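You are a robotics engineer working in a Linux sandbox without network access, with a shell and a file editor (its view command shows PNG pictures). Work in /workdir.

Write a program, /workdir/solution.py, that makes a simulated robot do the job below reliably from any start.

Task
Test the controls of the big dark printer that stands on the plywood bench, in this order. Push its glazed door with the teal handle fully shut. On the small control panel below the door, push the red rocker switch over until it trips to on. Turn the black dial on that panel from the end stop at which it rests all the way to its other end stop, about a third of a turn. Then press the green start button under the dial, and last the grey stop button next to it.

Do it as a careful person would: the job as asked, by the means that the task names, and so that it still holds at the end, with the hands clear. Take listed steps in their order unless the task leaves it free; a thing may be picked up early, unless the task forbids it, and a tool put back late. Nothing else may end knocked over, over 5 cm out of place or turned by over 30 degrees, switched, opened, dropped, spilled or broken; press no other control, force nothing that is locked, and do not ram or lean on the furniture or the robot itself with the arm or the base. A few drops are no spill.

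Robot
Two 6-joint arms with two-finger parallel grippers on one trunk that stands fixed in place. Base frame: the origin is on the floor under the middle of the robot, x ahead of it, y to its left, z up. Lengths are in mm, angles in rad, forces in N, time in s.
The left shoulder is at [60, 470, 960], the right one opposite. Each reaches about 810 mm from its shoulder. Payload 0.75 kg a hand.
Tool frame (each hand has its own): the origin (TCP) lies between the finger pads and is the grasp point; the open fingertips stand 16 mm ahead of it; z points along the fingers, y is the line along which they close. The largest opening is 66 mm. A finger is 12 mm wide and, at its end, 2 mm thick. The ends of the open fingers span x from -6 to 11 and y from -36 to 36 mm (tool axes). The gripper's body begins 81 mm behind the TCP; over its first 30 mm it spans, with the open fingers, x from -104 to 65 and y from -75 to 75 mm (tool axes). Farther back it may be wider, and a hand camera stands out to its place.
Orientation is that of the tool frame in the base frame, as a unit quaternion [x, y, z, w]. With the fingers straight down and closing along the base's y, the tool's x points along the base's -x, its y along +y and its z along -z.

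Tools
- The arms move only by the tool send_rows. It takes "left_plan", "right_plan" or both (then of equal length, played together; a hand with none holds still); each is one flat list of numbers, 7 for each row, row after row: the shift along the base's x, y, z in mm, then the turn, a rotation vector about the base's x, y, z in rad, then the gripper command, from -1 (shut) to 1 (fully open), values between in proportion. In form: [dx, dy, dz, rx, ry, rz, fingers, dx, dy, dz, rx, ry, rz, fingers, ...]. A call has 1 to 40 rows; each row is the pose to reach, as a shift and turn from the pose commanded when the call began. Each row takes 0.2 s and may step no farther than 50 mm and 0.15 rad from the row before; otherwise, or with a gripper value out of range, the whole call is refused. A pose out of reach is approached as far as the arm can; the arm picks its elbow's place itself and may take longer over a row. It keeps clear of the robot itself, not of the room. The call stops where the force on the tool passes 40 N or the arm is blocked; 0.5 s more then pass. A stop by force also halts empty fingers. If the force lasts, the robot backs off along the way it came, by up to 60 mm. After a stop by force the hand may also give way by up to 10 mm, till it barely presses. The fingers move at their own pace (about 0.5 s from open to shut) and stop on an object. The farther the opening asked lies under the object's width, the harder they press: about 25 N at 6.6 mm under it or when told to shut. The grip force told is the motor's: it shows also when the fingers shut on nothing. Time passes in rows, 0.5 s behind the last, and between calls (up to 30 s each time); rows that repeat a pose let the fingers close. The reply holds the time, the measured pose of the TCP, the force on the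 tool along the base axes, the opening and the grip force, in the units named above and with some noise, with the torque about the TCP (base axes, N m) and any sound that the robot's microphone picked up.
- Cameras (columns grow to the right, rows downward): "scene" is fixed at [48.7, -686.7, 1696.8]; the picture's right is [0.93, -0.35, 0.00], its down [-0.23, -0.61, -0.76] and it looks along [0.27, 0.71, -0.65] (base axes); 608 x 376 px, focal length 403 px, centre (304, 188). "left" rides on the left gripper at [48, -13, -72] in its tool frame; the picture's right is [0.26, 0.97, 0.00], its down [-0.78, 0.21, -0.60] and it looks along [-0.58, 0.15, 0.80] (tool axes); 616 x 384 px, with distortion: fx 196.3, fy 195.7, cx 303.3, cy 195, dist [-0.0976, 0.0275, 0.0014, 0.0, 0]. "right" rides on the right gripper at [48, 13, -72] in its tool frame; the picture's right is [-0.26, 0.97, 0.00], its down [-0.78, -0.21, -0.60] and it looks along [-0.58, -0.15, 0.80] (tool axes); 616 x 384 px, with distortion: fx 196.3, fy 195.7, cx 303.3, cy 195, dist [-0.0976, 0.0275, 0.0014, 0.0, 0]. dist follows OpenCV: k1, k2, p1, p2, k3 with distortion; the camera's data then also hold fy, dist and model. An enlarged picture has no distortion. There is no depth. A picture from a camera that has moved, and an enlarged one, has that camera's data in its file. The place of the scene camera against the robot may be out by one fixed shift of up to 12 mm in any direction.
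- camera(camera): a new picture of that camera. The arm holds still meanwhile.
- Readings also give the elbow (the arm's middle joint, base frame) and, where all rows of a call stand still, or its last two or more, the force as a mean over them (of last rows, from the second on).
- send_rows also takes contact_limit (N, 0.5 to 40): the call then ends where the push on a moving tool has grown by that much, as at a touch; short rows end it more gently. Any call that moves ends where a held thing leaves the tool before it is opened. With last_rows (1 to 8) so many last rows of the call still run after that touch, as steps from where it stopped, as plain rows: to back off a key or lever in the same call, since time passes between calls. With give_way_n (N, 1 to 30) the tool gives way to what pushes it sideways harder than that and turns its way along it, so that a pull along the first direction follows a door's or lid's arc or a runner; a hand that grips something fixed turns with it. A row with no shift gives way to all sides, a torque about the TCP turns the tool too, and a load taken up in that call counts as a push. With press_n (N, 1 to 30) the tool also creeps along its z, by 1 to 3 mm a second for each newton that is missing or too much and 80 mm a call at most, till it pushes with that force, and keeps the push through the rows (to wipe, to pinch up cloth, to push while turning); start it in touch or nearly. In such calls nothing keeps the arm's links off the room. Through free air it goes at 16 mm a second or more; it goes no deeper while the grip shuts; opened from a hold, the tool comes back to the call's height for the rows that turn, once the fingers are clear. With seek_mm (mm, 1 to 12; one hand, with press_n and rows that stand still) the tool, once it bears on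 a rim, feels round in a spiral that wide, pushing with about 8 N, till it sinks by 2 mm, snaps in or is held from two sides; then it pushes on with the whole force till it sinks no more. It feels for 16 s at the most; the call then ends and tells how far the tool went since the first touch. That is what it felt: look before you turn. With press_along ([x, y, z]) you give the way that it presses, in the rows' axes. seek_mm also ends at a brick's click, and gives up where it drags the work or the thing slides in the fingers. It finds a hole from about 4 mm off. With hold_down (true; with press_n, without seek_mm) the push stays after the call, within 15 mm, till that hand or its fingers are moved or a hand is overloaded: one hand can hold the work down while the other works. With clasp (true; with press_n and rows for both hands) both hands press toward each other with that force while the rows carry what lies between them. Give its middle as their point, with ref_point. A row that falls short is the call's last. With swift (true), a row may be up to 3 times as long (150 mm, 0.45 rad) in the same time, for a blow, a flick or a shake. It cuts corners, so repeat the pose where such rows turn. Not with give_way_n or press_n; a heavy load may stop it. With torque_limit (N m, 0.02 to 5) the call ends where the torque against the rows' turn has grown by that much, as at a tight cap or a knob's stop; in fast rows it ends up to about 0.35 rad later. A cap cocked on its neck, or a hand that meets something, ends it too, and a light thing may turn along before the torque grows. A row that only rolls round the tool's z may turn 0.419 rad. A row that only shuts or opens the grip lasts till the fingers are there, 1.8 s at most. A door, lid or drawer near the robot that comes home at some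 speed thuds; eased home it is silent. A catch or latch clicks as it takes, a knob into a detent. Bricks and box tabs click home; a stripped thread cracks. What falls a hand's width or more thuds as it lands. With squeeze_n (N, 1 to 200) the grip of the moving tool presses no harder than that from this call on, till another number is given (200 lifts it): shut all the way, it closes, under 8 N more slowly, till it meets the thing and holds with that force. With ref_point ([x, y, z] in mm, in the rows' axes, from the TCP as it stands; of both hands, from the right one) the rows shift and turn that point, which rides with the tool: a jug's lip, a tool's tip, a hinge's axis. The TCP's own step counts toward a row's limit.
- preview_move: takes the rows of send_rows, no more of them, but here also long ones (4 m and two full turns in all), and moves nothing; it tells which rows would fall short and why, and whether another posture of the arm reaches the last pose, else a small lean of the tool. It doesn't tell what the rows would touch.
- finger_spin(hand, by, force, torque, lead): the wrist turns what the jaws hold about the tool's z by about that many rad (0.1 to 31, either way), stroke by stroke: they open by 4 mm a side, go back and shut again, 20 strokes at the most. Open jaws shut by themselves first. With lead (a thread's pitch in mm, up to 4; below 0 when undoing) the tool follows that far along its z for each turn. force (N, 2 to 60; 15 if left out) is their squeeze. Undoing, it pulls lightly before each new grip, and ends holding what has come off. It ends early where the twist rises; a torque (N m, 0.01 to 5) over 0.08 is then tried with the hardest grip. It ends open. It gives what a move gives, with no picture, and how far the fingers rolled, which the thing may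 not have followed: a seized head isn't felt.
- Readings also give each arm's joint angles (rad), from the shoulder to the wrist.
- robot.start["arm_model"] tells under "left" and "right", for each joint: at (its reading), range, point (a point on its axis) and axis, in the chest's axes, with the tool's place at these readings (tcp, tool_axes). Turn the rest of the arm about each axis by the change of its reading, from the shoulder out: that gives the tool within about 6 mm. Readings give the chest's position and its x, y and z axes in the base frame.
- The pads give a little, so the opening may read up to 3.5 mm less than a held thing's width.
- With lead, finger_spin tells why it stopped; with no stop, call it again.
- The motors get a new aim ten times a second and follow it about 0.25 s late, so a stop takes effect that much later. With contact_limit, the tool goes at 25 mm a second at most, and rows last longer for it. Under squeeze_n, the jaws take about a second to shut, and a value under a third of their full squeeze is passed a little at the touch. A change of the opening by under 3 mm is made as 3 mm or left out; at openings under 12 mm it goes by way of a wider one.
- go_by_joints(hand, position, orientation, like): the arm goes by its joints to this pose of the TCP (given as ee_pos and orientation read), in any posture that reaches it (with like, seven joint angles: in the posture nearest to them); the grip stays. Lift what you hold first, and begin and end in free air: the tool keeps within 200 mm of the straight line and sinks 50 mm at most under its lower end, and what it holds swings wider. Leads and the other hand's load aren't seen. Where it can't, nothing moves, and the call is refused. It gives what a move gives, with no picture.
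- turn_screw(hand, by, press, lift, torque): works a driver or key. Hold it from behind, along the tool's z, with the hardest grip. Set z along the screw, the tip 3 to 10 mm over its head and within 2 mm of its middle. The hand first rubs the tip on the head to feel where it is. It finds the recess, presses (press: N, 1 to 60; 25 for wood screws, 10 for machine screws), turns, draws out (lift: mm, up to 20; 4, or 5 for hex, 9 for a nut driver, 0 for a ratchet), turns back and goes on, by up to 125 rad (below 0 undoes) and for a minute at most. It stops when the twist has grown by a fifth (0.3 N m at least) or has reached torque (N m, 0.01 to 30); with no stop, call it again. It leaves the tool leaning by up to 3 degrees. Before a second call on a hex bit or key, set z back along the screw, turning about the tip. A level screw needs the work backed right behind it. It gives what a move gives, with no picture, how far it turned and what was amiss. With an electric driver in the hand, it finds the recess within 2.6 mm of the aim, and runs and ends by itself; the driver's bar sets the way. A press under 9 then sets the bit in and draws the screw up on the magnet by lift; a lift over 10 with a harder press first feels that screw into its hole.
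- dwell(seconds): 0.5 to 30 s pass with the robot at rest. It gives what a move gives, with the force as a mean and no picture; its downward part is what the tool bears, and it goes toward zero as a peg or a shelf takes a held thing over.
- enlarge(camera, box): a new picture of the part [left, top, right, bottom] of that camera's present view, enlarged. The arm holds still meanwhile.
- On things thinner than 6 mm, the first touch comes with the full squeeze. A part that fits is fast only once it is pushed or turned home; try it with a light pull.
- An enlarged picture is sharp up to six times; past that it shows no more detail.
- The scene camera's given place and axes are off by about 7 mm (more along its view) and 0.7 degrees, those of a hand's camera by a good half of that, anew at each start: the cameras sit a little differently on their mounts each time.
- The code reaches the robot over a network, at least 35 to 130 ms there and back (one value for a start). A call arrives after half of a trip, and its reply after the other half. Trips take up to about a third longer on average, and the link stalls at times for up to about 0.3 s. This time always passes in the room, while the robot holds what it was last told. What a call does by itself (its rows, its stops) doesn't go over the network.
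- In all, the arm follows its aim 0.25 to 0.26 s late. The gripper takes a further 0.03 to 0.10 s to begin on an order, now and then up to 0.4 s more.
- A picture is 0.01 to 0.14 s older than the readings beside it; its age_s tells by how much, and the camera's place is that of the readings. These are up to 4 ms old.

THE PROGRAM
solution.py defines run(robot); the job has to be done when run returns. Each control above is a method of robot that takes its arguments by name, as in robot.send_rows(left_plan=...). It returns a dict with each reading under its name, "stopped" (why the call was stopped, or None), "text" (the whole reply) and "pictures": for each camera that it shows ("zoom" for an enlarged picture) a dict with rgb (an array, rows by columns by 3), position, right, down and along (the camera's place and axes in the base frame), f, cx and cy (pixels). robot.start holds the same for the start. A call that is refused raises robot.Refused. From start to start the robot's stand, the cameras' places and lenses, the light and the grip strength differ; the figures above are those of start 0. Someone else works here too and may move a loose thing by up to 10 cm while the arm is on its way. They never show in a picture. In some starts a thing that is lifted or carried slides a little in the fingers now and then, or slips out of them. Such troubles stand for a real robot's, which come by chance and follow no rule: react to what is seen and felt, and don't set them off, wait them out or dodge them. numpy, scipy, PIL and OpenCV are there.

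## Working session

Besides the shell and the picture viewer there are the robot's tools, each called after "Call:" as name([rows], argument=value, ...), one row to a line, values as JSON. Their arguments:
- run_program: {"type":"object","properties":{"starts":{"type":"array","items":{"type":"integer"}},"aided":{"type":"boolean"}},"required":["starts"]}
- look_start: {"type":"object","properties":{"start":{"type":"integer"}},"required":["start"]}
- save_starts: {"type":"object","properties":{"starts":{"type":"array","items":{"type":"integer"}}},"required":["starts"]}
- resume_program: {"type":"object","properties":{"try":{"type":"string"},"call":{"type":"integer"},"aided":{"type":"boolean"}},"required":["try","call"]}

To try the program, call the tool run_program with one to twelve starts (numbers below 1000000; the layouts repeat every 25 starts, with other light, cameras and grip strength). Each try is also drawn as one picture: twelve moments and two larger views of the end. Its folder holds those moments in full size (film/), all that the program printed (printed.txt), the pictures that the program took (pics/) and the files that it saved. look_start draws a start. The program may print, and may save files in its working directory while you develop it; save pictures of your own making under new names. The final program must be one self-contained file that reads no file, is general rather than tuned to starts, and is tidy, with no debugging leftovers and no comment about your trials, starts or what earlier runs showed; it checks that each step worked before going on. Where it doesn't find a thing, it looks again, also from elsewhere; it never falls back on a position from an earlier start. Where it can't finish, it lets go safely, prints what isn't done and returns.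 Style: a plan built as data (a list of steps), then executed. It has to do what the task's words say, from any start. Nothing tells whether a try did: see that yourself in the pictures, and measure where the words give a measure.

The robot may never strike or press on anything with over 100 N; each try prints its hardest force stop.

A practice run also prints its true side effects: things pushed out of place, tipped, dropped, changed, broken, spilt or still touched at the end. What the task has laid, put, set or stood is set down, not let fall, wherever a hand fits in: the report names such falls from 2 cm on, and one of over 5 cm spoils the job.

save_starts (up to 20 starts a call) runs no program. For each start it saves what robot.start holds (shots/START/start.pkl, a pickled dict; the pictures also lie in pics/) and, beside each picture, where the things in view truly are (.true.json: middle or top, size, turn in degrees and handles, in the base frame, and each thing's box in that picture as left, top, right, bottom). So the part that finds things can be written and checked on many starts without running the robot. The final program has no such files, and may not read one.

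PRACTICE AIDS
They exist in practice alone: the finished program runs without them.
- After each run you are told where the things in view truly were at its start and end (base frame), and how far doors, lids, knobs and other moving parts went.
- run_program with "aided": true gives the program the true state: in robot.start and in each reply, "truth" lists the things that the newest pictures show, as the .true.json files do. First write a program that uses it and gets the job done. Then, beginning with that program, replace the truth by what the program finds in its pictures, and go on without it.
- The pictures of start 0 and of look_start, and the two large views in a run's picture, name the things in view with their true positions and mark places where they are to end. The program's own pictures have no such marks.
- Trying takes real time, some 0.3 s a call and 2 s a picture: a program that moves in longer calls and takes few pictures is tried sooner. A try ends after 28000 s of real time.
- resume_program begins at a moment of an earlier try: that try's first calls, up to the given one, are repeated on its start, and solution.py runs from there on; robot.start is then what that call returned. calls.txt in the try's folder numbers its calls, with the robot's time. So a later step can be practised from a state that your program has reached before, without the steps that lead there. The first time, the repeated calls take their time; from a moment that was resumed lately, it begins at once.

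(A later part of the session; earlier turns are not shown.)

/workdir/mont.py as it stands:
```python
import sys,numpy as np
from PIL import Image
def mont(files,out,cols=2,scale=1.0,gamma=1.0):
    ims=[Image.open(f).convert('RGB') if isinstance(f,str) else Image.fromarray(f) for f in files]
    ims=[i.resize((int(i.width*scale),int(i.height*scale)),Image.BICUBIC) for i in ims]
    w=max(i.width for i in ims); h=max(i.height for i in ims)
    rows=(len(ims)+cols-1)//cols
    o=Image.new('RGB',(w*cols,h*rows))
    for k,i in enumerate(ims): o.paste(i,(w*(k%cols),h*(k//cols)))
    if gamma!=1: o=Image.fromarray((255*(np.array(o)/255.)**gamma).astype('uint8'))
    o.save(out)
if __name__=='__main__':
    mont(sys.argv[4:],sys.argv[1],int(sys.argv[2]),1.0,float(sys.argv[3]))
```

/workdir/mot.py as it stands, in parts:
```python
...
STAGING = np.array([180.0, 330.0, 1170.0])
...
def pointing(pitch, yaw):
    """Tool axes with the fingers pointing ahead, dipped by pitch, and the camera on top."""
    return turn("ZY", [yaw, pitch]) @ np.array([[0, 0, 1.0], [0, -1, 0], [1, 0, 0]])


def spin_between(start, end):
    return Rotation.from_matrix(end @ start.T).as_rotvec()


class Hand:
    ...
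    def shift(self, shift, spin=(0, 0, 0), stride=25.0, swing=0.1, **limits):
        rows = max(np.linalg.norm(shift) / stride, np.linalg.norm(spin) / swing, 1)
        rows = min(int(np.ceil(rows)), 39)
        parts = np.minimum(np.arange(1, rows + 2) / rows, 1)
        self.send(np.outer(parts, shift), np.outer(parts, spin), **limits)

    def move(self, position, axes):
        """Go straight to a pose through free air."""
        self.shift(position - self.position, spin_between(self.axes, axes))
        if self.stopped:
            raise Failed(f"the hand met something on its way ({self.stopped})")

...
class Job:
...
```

```bash
cd /workdir && ls runs runs/011_start1/film && cut -c1-200 runs/011_start2/printed.txt
```

```text
runs:
002_start1
004_start1
005_start0
006_start0
007_start1
008_start1
009_start1
010_start2
010_start35
011_start1
011_start2

runs/011_start1/film:
00_0s.png
01_6s.png
02_12s.png
03_18s.png
04_24s.png
05_29s.png
06_29s.png
07_35s.png
08_40s.png
09_46s.png
10_52s.png
11_54s.png
STEP find the fingertips in the hand camera
  #1 t 2.4 p [180.3, 329.6, 1167.0] F [2.0, 0.3, -7.9] w 66.0 0.0 j6 0.86  
  #2 t 6.4 p [179.6, 329.7, 1171.4] F [-1.6, 0.9, -6.3] w 66.0 0.0 j6 -0.716  
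  #3 t 10.9 p [228.6, 289.2, 1069.7] F [2.8, -11.8, 6.3] w 66.0 0.2 j6 -1.688  
  #4 truth {'door': 25.0, 'power switch': -12.0, 'file dial': -60.0, 'start button': -0.0, 'stop button': -0.0}
FINGERS None
  #5 t 12.5 p [219.5, 235.5, 1070.8] F [-3.7, 10.2, -5.3] w 66.0 0.0 j6 -1.854  
  #6 truth {'door': 25.0, 'power switch': -12.0, 'file dial': -60.0, 'start button': -0.0, 'stop button': -0.0}
FINGERS (array([ 44.98, -11.83, -65.54]), np.float64(0.0011522918074362565), [array([ 74, 156]), array([508, 263])])
STEP find the fingertips in the hand camera -> True
STEP find the control panel
  #7 t 14.6 p [215.3, 166.8, 1043.0] F [3.2, 0.2, 4.5] w 66.0 0.1 j6 -1.133  
  #8 truth {'door': 25.0, 'power switch': -12.0, 'file dial': -60.0, 'start button': -0.0, 'stop button': -0.0}
  #9 truth {'door': 25.0, 'power switch': -12.0, 'file dial': -60.0, 'start button': -0.0, 'stop button': -0.0}
  fit True [0.22 0.19 0.45 0.21 0.02 0.08 0.04 0.14 0.11] 111111111
SEEN yaw -3.67 origin [538.42 -28.36 848.46] lean [-0.34  0.85  0.  ] rocker -11.3 dial -59.9
STEP find the control panel -> True
STEP push the door shut
  #10 t 17.6 p [193.0, 48.0, 1142.0] F [2.8, 10.9, -1.4] w 66.0 0.1 j6 -1.216  
  #11 truth {'door': 25.0, 'power switch': -12.0, 'file dial': -60.0, 'start button': -0.0, 'stop button': -0.0}
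HANDLE (array([ 381.88,  -25.76, 1120.08]), 1777, np.float64(22.5), np.float64(8.954955535192424))
  #12 t 20.0 p [358.6, 38.0, 1116.3] F [-5.5, 15.0, -3.4] w 0.0 16.2 j6 -1.293  
  #13 t 25.5 p [504.1, -22.8, 1114.0] F [-13.2, 20.5, -3.8] w 0.0 16.7 j6 -1.585  
  #14 t 26.6 p [506.0, -23.5, 1113.6] F [-13.0, 20.6, -3.5] w 0.0 16.6 j6 -1.588  
  #15 t 27.6 p [508.5, -23.9, 1113.1] F [-13.0, 20.6, -3.5] w 0.0 17.2 j6 -1.592  
  #16 t 28.6 p [509.9, -23.9, 1112.9] F [-13.4, 19.6, -3.3] w 0.0 17.0 j6 -1.599  
  #17 t 29.7 p [512.0, -25.0, 1113.3] F [-13.6, 20.1, -3.4] w 0.0 17.0 j6 -1.607  
  #18 t 30.7 p [513.6, -25.3, 1113.1] F [-13.4, 20.8, -3.6] w 0.0 17.2 j6 -1.613  
  #19 t 31.7 p [515.3, -25.3, 1112.9] F [-14.1, 20.7, -4.7] w 0.0 16.6 j6 -1.616  
  #20 t 32.8 p [517.3, -25.8, 1112.9] F [-13.6, 20.0, -3.7] w 0.0 17.3 j6 -1.621  
  #21 t 33.8 p [519.3, -25.4, 1113.4] F [-13.4, 21.5, -3.7] w 0.0 17.0 j6 -1.628  
  #22 t 34.8 p [521.3, -25.5, 1113.3] F [-13.8, 20.6, -3.1] w 0.0 17.1 j6 -1.635  
  #23 t 35.8 p [523.1, -25.7, 1113.1] F [-14.1, 20.0, -4.1] w 0.0 16.9 j6 -1.641  
  #24 t 36.9 p [525.8, -25.6, 1112.9] F [-14.3, 20.0, -4.8] w 0.0 16.7 j6 -1.648  
  #25 t 37.9 p [527.8, -25.8, 1112.9] F [-14.0, 20.7, -3.6] w 0.0 17.0 j6 -1.653  
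  #26 t 38.9 p [530.0, -26.7, 1112.5] F [-14.7, 20.3, -2.9] w 0.0 16.7 j6 -1.66  
  #27 t 39.9 p [531.9, -26.6, 1112.4] F [-14.4, 21.6, -4.2] w 0.0 16.7 j6 -1.667  
  #28 t 41.1 p [533.7, -27.1, 1112.7] F [-15.5, 21.6, -3.4] w 0.0 16.6 j6 -1.679  
  #29 t 42.1 p [534.9, -28.0, 1112.7] F [-15.4, 21.2, -4.1] w 0.0 17.0 j6 -1.686  
  #30 t 43.1 p [535.5, -27.9, 1112.5] F [-15.3, 17.8, -2.3] w 0.0 16.4 j6 -1.686  
  #31 t 44.2 p [537.0, -29.1, 1113.0] F [-21.2, 27.4, -5.1] w 0.0 17.0 j6 -1.7  
  #32 t 45.2 p [537.4, -29.1, 1113.2] F [-12.8, 11.8, 0.7] w 0.0 16.9 j6 -1.696  
  #33 t 46.3 p [539.7, -31.0, 1113.4] F [-24.7, 29.8, -4.9] w 0.0 17.1 j6 -1.716  
  #34 t 47.3 p [539.9, -31.0, 1113.4] F [-14.5, 9.5, 2.3] w 0.0 16.8 j6 -1.716  
  #35 t 48.5 p [540.8, -34.1, 1114.8] F [6.3, -8.9, 4.1] w 0.0 0.0 j6 -1.731 click stopped in row 2 (left hand): the force on the tool passed its limit at 40 N (the readings are from after the 
PUSH True
  #36 t 50.0 p [474.0, -31.2, 1101.5] F [12.3, -19.9, 0.8] w 0.0 0.1 j6 -1.541  
STEP push the door shut -> True
STEP go down to the panel
  #37 t 51.8 p [376.7, 29.0, 1065.6] F [7.4, -19.2, -1.9] w 0.0 0.0 j6 -1.199  
  #38 t 54.2 p [382.0, 37.4, 892.3] F [-4.1, 7.7, 5.8] w 0.0 0.1 j6 -0.768  
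  #39 t 55.5 tip [-51.8 -15.6 115.3] Fp [-13.8   3.9   9.5] Tz -0.10 w 0.0 0.0 j6 -0.789  
  #40 truth {'door': -0.0, 'power switch': -12.0, 'file dial': -60.0, 'start button': -0.0, 'stop button': -0.0}
  fit False [6.91 1.66 4.36 1.6  6.46 0.13 0.37 3.29] 110111111
  fit False [ 1.46  0.26  0.41  0.07  0.36  0.03  0.5   0.5  10.25] 111111111
  fit True [0.6  0.08 0.4  0.17 0.1  0.07 0.1  0.16 0.05] 111111111
SEEN yaw -4.42 origin [545.26 -21.4  846.57] lean [-1.19 -0.16 -0.  ] rocker -11.5 dial -59.5
  #41 t 58.1 tip [-49.7 -15.2  89.6] Fp [-12.3   3.    9.2] Tz -0.06 w 0.0 0.1 j6 -0.815  
  #42 t 59.3 tip [-50.9 -29.9 122.3] Fp [ 14.6  -9.  -10.4] Tz 0.03 w 0.0 0.0 j6 -0.801  
SLACK [ 1.43 14.88  7.22] [-1.7  -0.6   0.32]
STEP go down to the panel -> True
STEP switch the power on
  #43 t 60.7 tip [-109.8  -11.5  112. ] Fp [11.2 -7.1 -9.1] Tz -0.05 w 0.0 0.1 j6 -0.642  
  #44 t 61.8 tip [-115.2   -0.5   95.6] Fp [-9.5  2.5  9.7] Tz -0.04 w 0.0 0.0 j6 -0.639  
  #45 t 63.0 tip [-110.4  -12.    71. ] Fp [-10.3   4.2  11.1] Tz -0.15 w 0.0 0.0 j6 -0.644  
  #46 truth {'door': -0.0, 'power switch': -12.0, 'file dial': -60.0, 'start button': -0.0, 'stop button': -0.0}
  fit True [0.33 0.03 0.63 0.05 0.53 0.15 0.07 0.19 0.15] 111111111
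SEEN yaw -1.53 origin [547.51 -14.49 843.57] lean [-1.5  -0.13  2.8 ] rocker -11.7 dial -59.7
  #47 t 64.6 tip [-110.9   -9.9   68.1] Fp [ 6.7 -1.9 -6.2] Tz -0.00 w 0.0 0.0 j6 -0.679  
  #48 t 65.7 tip [-114.2   -5.7   60. ] Fp [-6.2 -1.8  5.2] Tz -0.00 w 0.0 0.1 j6 -0.672  
  #49 t 66.7 tip [-111.2    9.5   47.9] Fp [-10.6   4.2  11. ] Tz -0.10 w 0.0 0.0 j6 -0.679  
  #50 t 67.8 tip [-111.3   -0.8   33.5] Fp [-11.2   3.7  11. ] Tz -0.01 w 0.0 0.1 j6 -0.689  
  #51 t 68.8 tip [-111.9   -2.6   26.5] Fp [-10.9   4.5  12.4] Tz -0.13 w 0.0 0.1 j6 -0.693  
  #52 t 69.8 tip [-111.4   -1.1   19.3] Fp [-10.9   4.2  12.5] Tz -0.14 w 0.0 0.1 j6 -0.714  
  #53 t 70.8 tip [-112.    -2.8   14.7] Fp [-9.9  3.2 10.8] Tz -0.08 w 0.0 0.0 j6 -0.695  
  #54 t 71.9 tip [-111.9   -2.2   13.7] Fp [-11.5   4.4  12.1] Tz -0.07 w 0.0 0.1 j6 -0.696  
  #55 t 72.9 tip [-112.    -1.8   13.1] Fp [-10.9   3.3  12.4] Tz -0.08 w 0.0 0.1 j6 -0.7  
  #56 t 73.9 tip [-112.8   -1.9   11.4] Fp [-11.    3.9  11.6] Tz -0.10 w 0.0 0.1 j6 -0.7  
  #57 t 74.9 tip [-112.9   -1.1   10.6] Fp [-10.8   4.4  12.9] Tz -0.10 w 0.0 0.0 j6 -0.7  
  #58 t 76.0 tip [-112.7   -0.9   10.2] Fp [-13.2   3.1  15.4] Tz -0.03 w 0.3 0.8 j6 -0.7  
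  #59 t 77.0 tip [-112.8   -0.3    9.2] Fp [-11.9   4.9  15.1] Tz -0.12 w 0.3 0.8 j6 -0.7  
  #60 t 78.0 tip [-113.     0.4    7.8] Fp [-11.1   4.2  14.7] Tz -0.10 w 0.0 0.1 j6 -0.7  
  #61 t 79.1 tip [-113.8    0.3    6.9] Fp [-12.1   3.1  15.9] Tz -0.09 w 0.3 0.3 j6 -0.7 click 
  #62 t 80.1 tip [-113.7    0.3    6.7] Fp [-7.1  3.6 13.6] Tz -0.06 w 0.6 1.0 j6 -0.7  
  #63 t 81.1 tip [-113.6    0.2    6.7] Fp [-13.9   5.   18.6] Tz 0.02 w 0.6 1.8 j6 -0.7  
  #64 t 82.2 tip [-113.5    0.2    6.6] Fp [-13.2   3.7  19.2] Tz 0.04 w 0.9 3.0 j6 -0.702  
  #65 t 83.2 tip [-113.4    0.2    6.5] Fp [-12.3   3.7  22.3] Tz 0.03 w 1.2 3.0 j6 -0.702  
PUSH True
  #66 t 84.2 tip [-110.9   -1.9   10.5] Fp [ 3.5  2.6 -3.6] Tz 0.07 w 0.0 0.0 j6 -0.698  
  #67 t 85.2 tip [-113.    -5.7   13.4] Fp [ 12.4  -8.  -14.3] Tz -0.06 w 0.0 0.1 j6 -0.696  
  #68 t 86.9 tip [-111.9   -3.8   58.4] Fp [ 12.3  -7.9 -13.4] Tz 0.12 w 0.0 0.1 j6 -0.668  
  #69 t 88.7 tip [  0.5   3.8 115.3] Fp [-18.    3.8   8.1] Tz 0.01 w 0.0 0.1 j6 -0.946  
  #70 t 90.0 tip [  0.3 -15.1  92.1] Fp [-17.7   4.6  10.1] Tz -0.12 w 0.0 0.0 j6 -0.969  
  #71 t 91.0 tip [ -0.2 -15.7  69.5] Fp [-16.    4.4  10.9] Tz -0.11 w 0.0 0.0 j6 -0.984  
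  #72 truth {'door': -0.0, 'power switch': 12.0, 'file dial': -60.0, 'start button': -0.0, 'stop button': -0.0}
  fit True [0.1  0.15 0.47 0.32 0.12 0.14 0.18 0.23 0.15] 111111111
SEEN yaw -1.34 origin [548.03 -13.83 847.38] lean [-1.38  0.62  2.56] rocker 9.8 dial -59.6
STEP switch the power on -> True
STEP turn the dial to its other end stop
  #73 t 94.8 tip [-2.7 -6.9 64.5] Fp [-13.2   0.1   5.2] Tz 0.10 w 35.1 0.0 j6 0.101  
  #74 t 95.8 tip [-4.6  1.8 52. ] Fp [-10.7  -0.7   7. ] Tz -0.11 w 35.1 0.0 j6 0.117  
  #75 t 96.8 tip [-1.2  9.1 41.7] Fp [-17.8   3.5  12.8] Tz -0.14 w 35.1 0.0 j6 0.106  
  #76 t 97.9 tip [-2.4  1.  27.3] Fp [-19.    4.7  12.1] Tz -0.11 w 35.1 0.1 j6 0.084  
  #77 t 98.9 tip [-2.5  0.8 19.6] Fp [-19.9   3.9  13.5] Tz -0.06 w 35.1 0.1 j6 0.072  
  #78 t 100.0 tip [-2.8  1.9 12.1] Fp [-19.2   4.9  13.6] Tz 0.03 w 35.1 0.1 j6 0.056  
  #79 t 101.0 tip [-2.5 -0.1  8.7] Fp [-19.3   2.5  15.1] Tz 0.06 w 35.1 0.1 j6 0.051  
  #80 t 102.0 tip [-2.3  0.4  8.6] Fp [ 3.4  0.3 -3.9] Tz -0.08 w 35.1 0.0 j6 0.059  
  #81 t 103.7 tip [-2.   1.   8.7] Fp [-1.3  1.3 -0.6] Tz -0.00 w 21.6 22.3 j6 0.059  
  #82 t 114.3 tip [-1.4  1.1  7.3] Fp [-9.9 -0.6 10. ] Tz -0.19 w 21.9 22.6 j6 -2.286 click, click 
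  #83 t 115.9 tip [ 1.5 -0.1  7.6] Fp [-7.3  0.3  4.6] Tz -0.13 w 35.1 0.1 j6 -2.307  
  #84 t 116.9 tip [ 3.3 -0.9  9.6] Fp [ 5.8 -3.2 -5.3] Tz 0.09 w 35.1 0.0 j6 -2.306  
  #85 t 118.6 tip [ 2.8 -9.4 50.5] Fp [ 20.6  -6.7 -14. ] Tz -0.07 w 35.1 0.1 j6 -2.234  
  #86 t 121.8 tip [ -9.9 -18.6 112.4] Fp [ 18.5  -8.  -11.2] Tz -0.00 w 35.1 0.0 j6 -0.941  
  #87 t 122.8 tip [ -9.7 -12.8  95.6] Fp [ 3.7 -1.  -1.1] Tz -0.04 w 0.0 17.6 j6 -0.913  
  #88 t 124.1 tip [-10.6 -17.   72.5] Fp [-16.4   3.8  10.6] Tz -0.11 w 0.0 17.5 j6 -0.916  
  #89 truth {'door': -0.0, 'power switch': 12.0, 'file dial': 59.9, 'start button': -0.0, 'stop button': -0.0}
  fit True [0.18 0.15 0.33 0.25 0.14 0.03 0.19 0.18 0.5 ] 111111111
SEEN yaw -1.40 origin [547.56 -13.9  847.16] lean [-1.34  0.27  2.79] rocker 9.6 dial 59.9
STEP turn the dial to its other end stop -> True
STEP press the start button
  #90 t 125.9 tip [-12.8 -43.  102.2] Fp [ 16.7  -9.8 -11. ] Tz 0.08 w 0.0 17.7 j6 -0.901  
  #91 t 126.9 tip [-13.3 -30.5  92.7] Fp [-2.1 -9.1 -0.2] Tz -0.10 w 0.0 17.2 j6 -0.911  
  #92 t 128.0 tip [-7.3 -1.4 74.8] Fp [-15.7   2.4   9.9] Tz -0.11 w 0.0 17.2 j6 -0.918  
  #93 truth {'door': -0.0, 'power switch': 12.0, 'file dial': 59.9, 'start button': -0.0, 'stop button': -0.0}
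  fit True [0.13 0.39 0.2  0.22 0.24 9.07 0.22 0.24 0.37] 111111111
SEEN yaw -1.42 origin [547.2  -12.68 847.52] lean [-1.21  0.6   2.96] rocker 9.4 dial 60.1
  #94 t 129.5 tip [ -7.4 -18.2  66.6] Fp [-2.2  5.1  3.3] Tz -0.07 w 0.0 17.2 j6 -0.916  
  #95 t 130.6 tip [-12.1 -27.5  53.8] Fp [-16.4   3.6  10.6] Tz -0.08 w 0.0 17.1 j6 -0.929  
  #96 t 131.6 tip [-10.4 -26.6  40. ] Fp [-16.7   3.8  12.5] Tz -0.11 w 0.0 17.7 j6 -0.939  
  #97 t 132.6 tip [-11.  -23.7  28.1] Fp [-16.9   4.4  12. ] Tz -0.13 w 0.0 17.5 j6 -0.96  
  #98 t 133.7 tip [-10.2 -24.   18.7] Fp [-18.1   5.5  12.7] Tz -0.10 w 0.0 17.2 j6 -0.97  
  #99 t 134.7 tip [-10.1 -24.4  13. ] Fp [-15.6   4.1  13.2] Tz -0.12 w 0.0 17.3 j6 -0.977  
  #100 t 135.8 tip [ -9.4 -23.8   8.4] Fp [-17.1   4.3  13.7] Tz 0.04 w 0.0 17.3 j6 -0.998  
  #101 t 136.8 tip [ -9.3 -24.    7.8] Fp [-17.7   4.8  14.2] Tz 0.02 w 0.0 17.9 j6 -1.0  
  #102 t 137.8 tip [ -9.3 -24.7   6.1] Fp [-17.6   3.9  14.3] Tz 0.05 w 0.0 17.1 j6 -1.002  
  #103 t 138.9 tip [ -9.8 -25.2   5.4] Fp [-15.9   5.2  12.4] Tz -0.09 w 0.0 17.4 j6 -1.002  
  #104 t 139.9 tip [ -9.6 -25.9   5. ] Fp [-16.7   5.2  12.4] Tz -0.09 w 0.0 17.4 j6 -1.002  
  #105 t 141.0 tip [ -9.9 -25.6   4.1] Fp [-17.5   5.4  14.2] Tz -0.09 w 0.0 17.7 j6 -1.004  
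  #106 t 142.0 tip [ -9.5 -25.    3.3] Fp [-19.1   4.4  15.4] Tz -0.04 w 0.0 16.8 j6 -1.005  
  #107 t 143.0 tip [ -9.4 -25.    3. ] Fp [-13.5   4.2  12.3] Tz -0.04 w 0.0 17.8 j6 -1.005  
  #108 t 144.1 tip [ -9.4 -25.1   1.9] Fp [-19.    4.8  16.7] Tz -0.08 w 0.0 17.6 j6 -1.007 click 
  #109 t 145.1 tip [ -9.2 -25.1   1.4] Fp [-14.5   3.2  13.8] Tz 0.03 w 0.0 16.6 j6 -1.011  
  #110 t 146.1 tip [ -9.1 -25.4   1.2] Fp [-24.    4.7  21.8] Tz 0.02 w 0.0 17.8 j6 -1.011  
PUSH True
  #111 t 147.2 tip [-10.9 -33.3   4.5] Fp [10.7 -0.7 -7.6] Tz -0.00 w 0.0 17.3 j6 -0.995  
  #112 t 148.2 tip [-13.6 -35.    8.2] Fp [ 20.1  -9.1 -16.5] Tz -0.07 w 0.0 17.3 j6 -0.979  
  #113 t 149.8 tip [-10.9 -31.2  53.2] Fp [ 18.   -8.9 -13.8] Tz 0.10 w 0.0 17.5 j6 -0.929  
STEP press the start button -> True
STEP press the stop button
  #114 t 151.2 tip [ 10.5 -23.9 108.8] Fp [ 16.9  -8.1 -10.8] Tz 0.04 w 0.0 16.9 j6 -0.951  
  #115 t 152.3 tip [  9.9 -14.5  96.3] Fp [-10.7  -1.3   5.7] Tz -0.12 w 0.0 17.3 j6 -0.965  
  #116 t 153.5 tip [ 11.8 -13.9  72.1] Fp [-17.2   3.6  11.1] Tz -0.15 w 0.0 16.9 j6 -0.984  
  #117 truth {'door': -0.0, 'power switch': 12.0, 'file dial': 59.9, 'start button': -0.0, 'stop button': -0.0}
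  fit True [0.12 0.19 0.6  0.31 0.62 0.12 0.13 0.25 0.66] 111111111
SEEN yaw -1.40 origin [547.73 -13.54 848.05] lean [-1.3   0.33  2.74] rocker 9.8 dial 59.9
  #118 t 155.1 tip [ 10.5 -22.8  66.9] Fp [-18.5   4.1  10.9] Tz -0.02 w 0.0 17.0 j6 -1.0  
  #119 t 156.1 tip [ 10.6 -24.7  52.2] Fp [-17.6   5.   12. ] Tz 0.04 w 0.0 17.5 j6 -1.033  
  #120 t 157.1 tip [ 10.5 -25.5  38.9] Fp [-19.2   5.5  12.9] Tz -0.06 w 0.0 16.9 j6 -1.04  
  #121 t 158.2 tip [ 10.5 -24.3  29.1] Fp [-19.4   4.1  12.6] Tz -0.07 w 0.0 17.6 j6 -1.052  
  #122 t 159.2 tip [ 11.1 -25.   19.2] Fp [-19.4   4.9  14.1] Tz -0.03 w 0.0 17.0 j6 -1.077  
  #123 t 160.3 tip [ 12. -25.  13.] Fp [-15.    5.1  11.4] Tz 0.01 w 0.0 17.2 j6 -1.098  
  #124 t 161.5 tip [  9.6 -25.1   8.8] Fp [-19.7   4.2  16.6] Tz -0.12 w 0.0 17.3 j6 -1.091  
  #125 t 162.5 tip [  9.6 -24.8   8.5] Fp [-11.4   4.    9.7] Tz -0.08 w 0.0 17.2 j6 -1.091  
  #126 t 163.6 tip [ 11.7 -24.4   7. ] Fp [-20.    5.3  13.3] Tz 0.01 w 0.0 17.2 j6 -1.1  
  #127 t 164.6 tip [ 11.9 -24.3   6.7] Fp [-20.2   4.4  14.4] Tz -0.02 w 0.0 17.4 j6 -1.1  
  #128 t 165.6 tip [ 11.8 -23.9   6.6] Fp [-19.6   4.4  15.2] Tz -0.03 w 0.0 17.5 j6 -1.1  
  #129 t 166.6 tip [ 12.  -23.7   4.2] Fp [-20.3   4.3  15.3] Tz 0.01 w 0.0 18.0 j6 -1.103  
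  #130 t 167.6 tip [ 12.  -23.4   3.8] Fp [-21.2   4.3  14.7] Tz 0.05 w 0.0 17.1 j6 -1.103  
  #131 t 168.7 tip [ 12.1 -23.5   3.7] Fp [-9.6  3.1  8.7] Tz -0.08 w 0.0 17.0 j6 -1.103  
  #132 t 169.8 tip [ 13.6 -23.8   2.1] Fp [-23.1   5.4  16.7] Tz 0.04 w 0.0 16.3 j6 -1.115 click 
  #133 t 170.8 tip [ 13.7 -23.8   2. ] Fp [-18.1   4.3  15. ] Tz 0.03 w 0.0 17.1 j6 -1.115  
  #134 t 171.8 tip [ 13.6 -23.9   1.8] Fp [-24.9   4.9  20.8] Tz 0.03 w 0.0 17.6 j6 -1.119  
  #135 t 172.8 tip [ 13.7 -23.8   1.7] Fp [-13.2   4.7  16.5] Tz -0.11 w 0.0 17.2 j6 -1.117  
  #136 t 173.9 tip [ 15.2 -23.4   2.3] Fp [ 1.9 -0.9  0.4] Tz 0.01 w 0.3 0.1 j6 -1.126  stopped in row 2 (left hand): the force on the tool passed its limit at 40 N (the readings are from after the 
PUSH True
  #137 t 175.0 tip [ 16.  -24.6   3.6] Fp [-14.7   4.5   8.7] Tz 0.13 w 0.3 0.7 j6 -1.119  
  #138 t 176.0 tip [ 13.9 -32.7   5.7] Fp [ 22.1  -7.1 -16.7] Tz -0.05 w 0.0 0.0 j6 -1.084  
  #139 t 177.6 tip [ 13.7 -32.2  50.3] Fp [ 20.6  -8.7 -13.4] Tz -0.06 w 0.0 0.0 j6 -1.011  
STEP press the stop button -> True
STEP check that switch and dial have stayed
  #140 t 179.0 tip [  4.5  -7.7 110.1] Fp [ 19.9  -7.  -11.2] Tz 0.11 w 0.0 0.1 j6 -0.972  
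  #141 t 180.1 tip [-0.5 -5.2 95.6] Fp [-0.3 -1.3  1.3] Tz -0.08 w 0.0 0.1 j6 -0.967  
  #142 t 181.3 tip [ 0.6 -4.  71.7] Fp [-12.8   3.4   8.8] Tz -0.09 w 0.0 0.0 j6 -0.979  
  #143 truth {'door': -0.0, 'power switch': 12.0, 'file dial': 59.9, 'start button': -0.0, 'stop button': -0.0}
  fit True [0.13 0.14 0.49 0.35 0.11 5.84 0.15 0.2  0.75] 111111111
SEEN yaw -1.36 origin [548.05 -13.76 847.88] lean [-1.43  0.54  2.56] rocker 10.2 dial 60.3
STEP check that switch and dial have stayed -> True
All steps are done.
  #144 t 183.5 p [387.1, -6.2, 866.9] F [7.0, -18.3, -9.5] w 0.0 0.1 j6 -0.923  
  #145 t 185.3 p [386.8, -5.1, 867.0] F [5.3, -13.6, -9.2] w 65.7 0.1 j6 -0.92  
```

View /workdir/runs/011_start1/film.png

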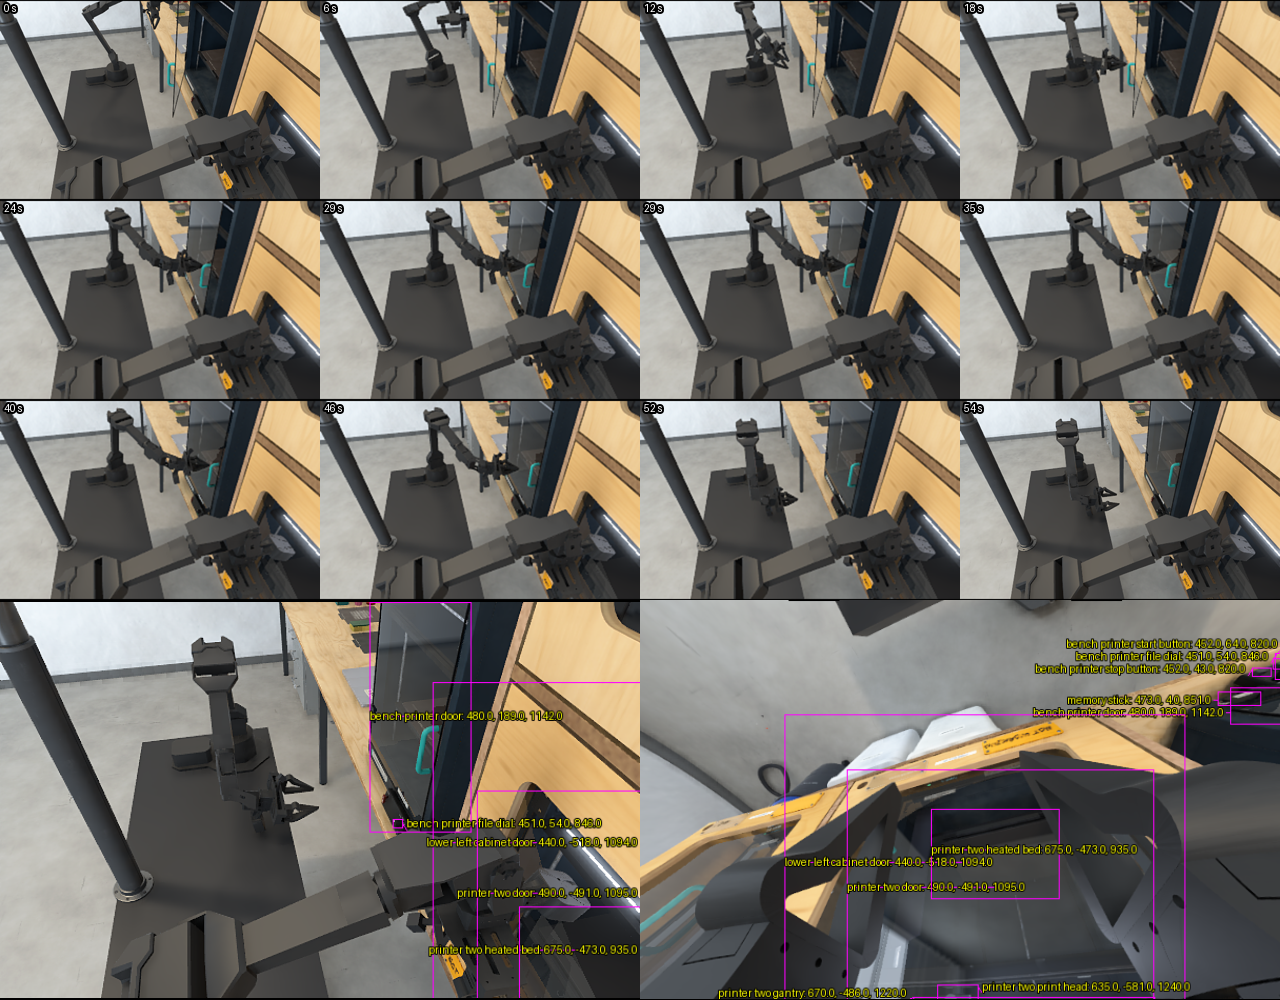

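```bash
cd /workdir && python - <<'E'
from PIL import Image
ims=[]
for f,box in (('runs/011_start1/film/11_54s.png',(150,90,400,290)),('runs/011_start1/film/09_46s.png',(170,50,420,250))):
    im=Image.open(f).convert('RGB'); print(im.size)
    ims.append(im.crop(box).resize((750,600),Image.BICUBIC))
import numpy as np
o=np.hstack([np.array(i) for i in ims]); o=(255*(o/255.)**0.6).astype('uint8')
Image.fromarray(o).save('v/under.png')
E
python mont.py v/scenes.png 2 0.8 shots/1/pics/000_scene.png shots/19/pics/000_scene.png shots/7/pics/000_scene.png shots/12/pics/000_scene.png; cat runs/011_start1/calls.txt | tail -8
```

```text
(640, 400)
(640, 400)
34 43.3 s send_rows
35 44.2 s send_rows
36 45.6 s send_rows
37 47.3 s send_rows
38 49.3 s send_rows
39 50.3 s send_rows
40 51.8 s send_rows
41 53.6 s send_rows
```

View /workdir/v/under.png

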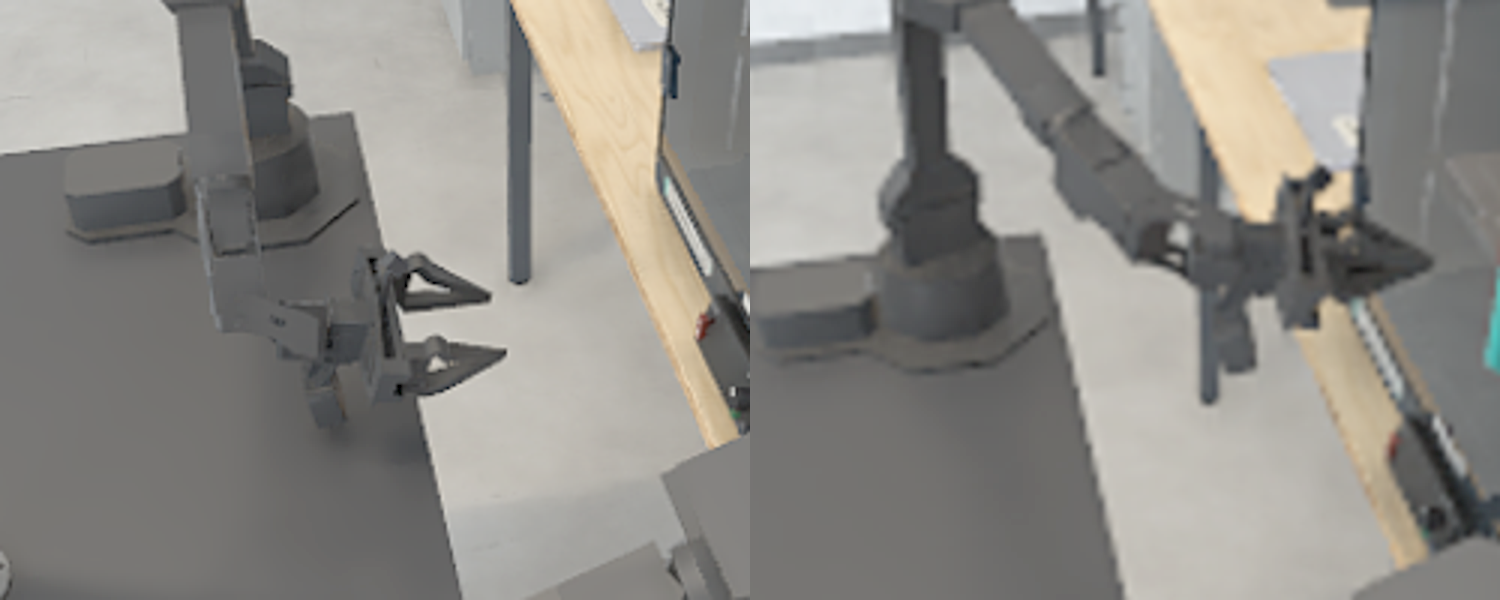

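View /workdir/v/scenes.png

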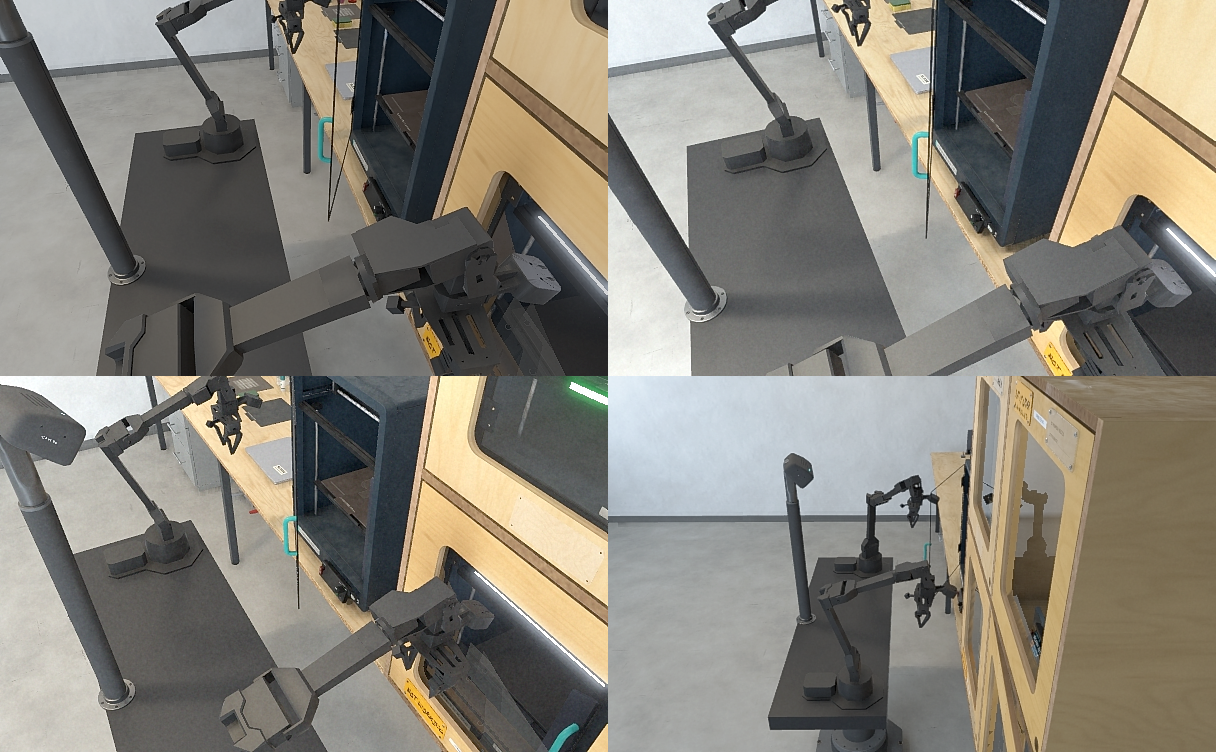

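```bash
cd /workdir && python - <<'E'
import pickle,numpy as np
np.set_printoptions(precision=1,suppress=True)
def bp(i,px,z=833):
    p=pickle.load(open(f'shots/{i}/start.pkl','rb'))['pictures']['scene']
    d=np.array(p['along'])+np.array(p['right'])*(px[0]-p['cx'])/p['f']+np.array(p['down'])*(px[1]-p['cy'])/p['f']
    o=np.array(p['position']); return o+d*(z-o[2])/d[2]
print(bp(1,(254,120)),bp(1,(290,277)),bp(1,(135,133)))
print(bp(19,(820-608,118)),bp(19,(904-608,334)),bp(19,(687-608,146)))
print(bp(7,(191,520-376)),bp(7,(273,675-376)))
print(bp(12,(892-608,558-376)),bp(12,(886-608,716-376)),bp(12,(768-608,716-376)))
E
ls runs/009_start1/film runs/010_start35/film; grep -n "#3[5-9]" runs/011_start1/printed.txt | cut -c1-300
```

```text
[187.7 606.4 833. ] [ 190.3 -104.9  833. ] [-234.5  610.6  833. ]
[180.2 576.6 833. ] [ 173.2 -234.9  833. ] [-235.5  584.   833. ]
[177. 636. 833.] [ 161.2 -107.9  833. ]
[199.1 634.9 833. ] [ 191.8 -579.9  833. ] [-228.9 -570.5  833. ]
runs/009_start1/film:
00_49s.png
01_60s.png
02_65s.png
03_81s.png
04_91s.png
05_96s.png
06_99s.png
07_108s.png
08_120s.png
09_135s.png
10_146s.png
11_154s.png

runs/010_start35/film:
00_0s.png
01_6s.png
02_13s.png
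03_22s.png
04_27s.png
05_32s.png
06_43s.png
07_50s.png
08_56s.png
09_62s.png
10_68s.png
11_72s.png
45:  #35 t 44.2 p [474.3, 81.4, 1119.9] F [-29.6, 18.5, -3.9] w 0.0 20.2 j6 -1.339  
47:  #36 t 45.6 p [422.9, 80.7, 1109.3] F [9.7, -15.4, 0.9] w 0.0 20.1 j6 -1.3  
50:  #37 t 47.3 p [319.6, 133.5, 1063.2] F [4.8, -14.9, -2.7] w 0.0 20.3 j6 -1.03  
51:  #38 t 49.3 p [317.4, 125.8, 917.8] F [-2.0, 13.2, 9.0] w 0.0 20.7 j6 -0.649  
52:  #39 t 50.3 p [320.9, 116.9, 916.7] F [5.5, -12.9, 1.5] w 0.0 0.1 j6 -0.7  stopped in row 3 (left hand): the force on the tool passed its limit at 48 N (the readings are from after the 
```

```bash
cd /workdir && cat > body.py <<'E'

DBG = {}
def run(robot):
    j = Job(robot); h = j.hand
    h.move(STAGING, h.axes); h.move(STAGING, pointing(90, 90))
    h.move(np.array([230, 290, 1070.]), pointing(48, 0))
    h.move(np.array([300, 230, 1040.]), pointing(16, 0))
    h.move(np.array([340, 260, 1000.]), pointing(16, 0))
    def pv(pts, roll=0):
        rows = []
        for p in pts:
            rows += [*(np.array(p) - h.position), *(h.axes[:, 2] * np.radians(roll)), 1]
        r = robot.preview_move(left_plan=[float(v) for v in rows])
        print(pts, roll, '=>', r['text'][:420].replace('\n', ' | '))
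    for x in (380, 360, 350, 340, 330, 320, 310, 300):
        pv([(x, 100, 980), (x, 100, 850)])
    for z in (950, 935, 920, 905):
        pv([(340, 100, z), (250, 100, z)])
    for x in (350, 330, 310):
        pv([(x, 50, 980), (x, 50, 850)], 67)
        pv([(x, 50, 980), (x, 50, 850)], -67)
E
cat vis.py mot.py body.py > solution.py
```

```text
(no output)
```

Call:
run_program(starts=[2], aided=true)

```text
start 2: the program ran to its end; ended at 17 s after 23 calls; force stops 0; side effects: none; picture: runs/012_start2/film.png
truly, at the start (base frame, mm): bench printer door middle [489.0, 158.0, 1142.0], turned to 25.0 degrees (shut 0.0, open 120.0); bench printer power switch middle [553.0, 116.0, 832.0], turned to -12.0 degrees (shut -12.0, open 12.0); bench printer file dial middle [551.0, 4.0, 846.0], turned to -60.0 degrees (shut -60.0, open 60.0); bench printer start button middle [552.0, 14.0, 820.0], slid to -0.0 (shut 0.0, open 2.0); bench printer stop button middle [552.0, -7.0, 820.0], slid to -0.0 (shut 0.0, open 2.0); lower left cabinet door middle [540.0, -568.0, 1094.0], turned to 0.0 degrees (shut 0.0, open 112.0); printer two door middle [590.0, -541.0, 1095.0], turned to 0.0 degrees (shut 0.0, open 88.0)
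truly, at the end (base frame, mm): bench printer door middle [489.0, 158.0, 1142.0], turned to 25.0 degrees (shut 0.0, open 120.0); bench printer power switch middle [553.0, 116.0, 832.0], turned to -12.0 degrees (shut -12.0, open 12.0); bench printer file dial middle [551.0, 4.0, 846.0], turned to -60.0 degrees (shut -60.0, open 60.0); bench printer start button middle [552.0, 14.0, 820.0], slid to -0.0 (shut 0.0, open 2.0); bench printer stop button middle [552.0, -7.0, 820.0], slid to -0.0 (shut 0.0, open 2.0); lower left cabinet door middle [540.0, -568.0, 1094.0], turned to 0.0 degrees (shut 0.0, open 112.0); printer two door middle [590.0, -541.0, 1095.0], turned to 0.0 degrees (shut 0.0, open 88.0); memory stick middle [572.0, -46.0, 851.0], turned 90.0 degrees
truly, parts that move: bench printer door turns from 0 (shut) to 120 (open) degrees: 25 at the start, 25 to 25 on the way, 25 at the end; bench printer power switch turns from -12 (shut) to 12 (open) degrees: -12 at the start, -12 to -12 on the way, -12 at the end; bench printer file dial turns from -60 (shut) to 60 (open) degrees: -60 at the start, -60 to -60 on the way, -60 at the end; bench printer start button slides from 0 (shut) to 2 (open) mm: -0 at the start, -0 to -0 on the way, -0 at the end; bench printer stop button slides from 0 (shut) to 2 (open) mm: -0 at the start, -0 to -0 on the way, -0 at the end; lower left cabinet door turns from 0 (shut) to 112 (open) degrees: 0 at the start, 0 to 0 on the way, 0 at the end; printer two door turns from 0 (shut) to 88 (open) degrees: 0 at the start, 0 to 0 on the way, 0 at the end
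[(380, 100, 980), (380, 100, 850)] 0 => every row is in reach
[(360, 100, 980), (360, 100, 850)] 0 => every row is in reach
[(350, 100, 980), (350, 100, 850)] 0 => every row is in reach
[(340, 100, 980), (340, 100, 850)] 0 => every row is in reach
[(330, 100, 980), (330, 100, 850)] 0 => every row is in reach
[(320, 100, 980), (320, 100, 850)] 0 => left hand would fall short: row 2 (row 2: the arm would meet the robot's body; short by 64.0 mm and 0.0 rad; no clear posture reaches the last pose from here; it does with the tool turned by [0.052, -0.192, 0.175] rad about the base axes)
[(310, 100, 980), (310, 100, 850)] 0 => left hand would fall short: row 2 (row 2: the arm would meet the robot's body; short by 68.0 mm and 0.0 rad; no clear posture reaches the last pose from here; it does with the tool turned by [0.0, 0.524, 0.0] rad about the base axes)
[(300, 100, 980), (300, 100, 850)] 0 => left hand would fall short: row 2 (row 2: the arm would meet the robot's body; short by 68.0 mm and 0.0 rad; no clear posture reaches the last pose from here; it does with the tool turned by [0.0, 0.524, 0.0] rad about the base axes)
[(340, 100, 950), (250, 100, 950)] 0 => every row is in reach
[(340, 100, 935), (250, 100, 935)] 0 => every row is in reach
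[(340, 100, 920), (250, 100, 920)] 0 => every row is in reach
[(340, 100, 905), (250, 100, 905)] 0 => left hand would fall short: row 2 (row 2: the arm would meet the robot's body; short by 72.0 mm and 0.0 rad; no clear posture reaches the last pose from here; it does with the tool turned by [-0.052, 0.192, -0.175] rad about the base axes)
[(350, 50, 980), (350, 50, 850)] 67 => every row is in reach
[(350, 50, 980), (350, 50, 850)] -67 => every row is in reach
[(330, 50, 980), (330, 50, 850)] 67 => every row is in reach
[(330, 50, 980), (330, 50, 850)] -67 => every row is in reach
[(310, 50, 980), (310, 50, 850)] 67 => left hand would fall short: row 2 (row 2: the arm would meet the robot's body; short by 12.0 mm and 0.0 rad; no clear posture reaches the last pose from here; it does with the tool turned by [-0.07, -0.105, -0.227] rad about the base axes)
[(310, 50, 980), (310, 50, 850)] -67 => left hand would fall short: row 2 (row 2: the arm would meet the robot's body; short by 14.0 mm and 0.0 rad; no clear posture reaches the last pose from here; it does with the tool turned by [0.017, 0.244, 0.105] rad about the base axes)
```

```bash
cd /workdir && cat kin.py && cat > body.py <<'E'

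DBG = {}
import pickle
def run(robot):
    log = []
    class R:
        start = robot.start
        def send_rows(s, **k):
            r = robot.send_rows(**k); log.append((k, {a: b for a, b in r.items() if a != 'pictures'})); return r
    j = Job(R()); h = j.hand
    h.move(STAGING, h.axes); h.move(STAGING, pointing(90, 90))
    h.move(np.array([230, 290, 1070.]), pointing(48, 0))
    h.move(np.array([230, 100, 1040.]), pointing(16, 0))
    h.move(np.array([230, -40, 1000.]), pointing(16, 0))
    rng = np.random.default_rng(1)
    for i in range(45):
        s = rng.choice([2, 6, 25])
        tgt = np.array([215, -20, 1000.])
        d = rng.normal(size=3) * s * 0.6 + (tgt - h.position) * s / 60
        h.shift(d, rng.normal(size=3) * s * 0.002 + spin_between(h.axes, pointing(16, 0)) * s / 60)
    pickle.dump((robot.start['arm_model'], {a: b for a, b in robot.start.items() if a != 'pictures'}, log), open('id.pkl', 'wb'))
E
cat vis.py mot.py body.py > solution.py
```

```text
import pickle, numpy as np
from scipy.spatial.transform import Rotation as Rot
from scipy.optimize import least_squares
S=pickle.load(open('/workdir/shots/1/start.pkl','rb'))
M=S['arm_model']['left']
def fk(q,M=M,pts=False):
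    R=np.eye(3); t=np.array([0,0,960.])
    P=[]
    for i in range(7):
        a=np.array(M['axis'][i]); p=np.array(M['point'][i])
        P.append(R@p+t)
        if not a.any(): continue
        Ri=Rot.from_rotvec(a/np.linalg.norm(a)*(q[i]-M['at'][i])).as_matrix()
        t=R@(p-Ri@p)+t; R=R@Ri
    out=(R@np.array(M['tcp'])+t, R@np.array(M['tool_axes']).T)
    return out+(np.array(P),) if pts else out
def tool(pitch,yaw=0,roll=0):
    R0=np.array([[0,0,1],[0,1,0],[-1,0,0.]])
    return Rot.from_euler('ZY',[yaw,pitch],degrees=True).as_matrix()@R0@Rot.from_euler('z',roll,degrees=True).as_matrix()
def ik(p,R,q0):
    idx=[0,1,3,4,5,6]
    lo=np.array(M['range'])[idx,0]; hi=np.array(M['range'])[idx,1]
    def f(x):
        q=np.zeros(7); q[idx]=x
        a,b=fk(q)
        return np.r_[a-p,200*Rot.from_matrix(b@R.T).as_rotvec()]
    r=least_squares(f,np.clip(np.array(q0)[idx],lo+1e-3,hi-1e-3),bounds=(lo,hi))
    q=np.zeros(7); q[idx]=r.x
    return q,np.linalg.norm(r.fun)
if __name__=='__main__':
    np.set_printoptions(precision=2,suppress=True,linewidth=150)
    print(M)
    q0=M['at']
    for name,p,R in [('back',(200,350,1100),tool(60,-30)),('look',(220,200,1050),tool(36,-20)),('look',(230,150,1050),tool(30,-10)),('door0',(260,100,1110),tool(10,-20)),('door1',(520,60,1110),tool(10,-10)),('door1',(570,-40,1110),tool(10,-15)),
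       ('dial',(490,104,848),tool(16,0)),('dial',(440,4,848),tool(16,0)),('dial',(540,4,848),tool(16,0)),('dialpre',(340,104,880),tool(16,0)),('sw',(440,166,835),tool(16,0)),('sw',(490,216,835),tool(16,0))]:
        q,e=ik(np.array(p),R,q0); q0=q
        print(name,p,q,round(e,1),fk(q,pts=True)[2][[3,5]].round().tolist())
```

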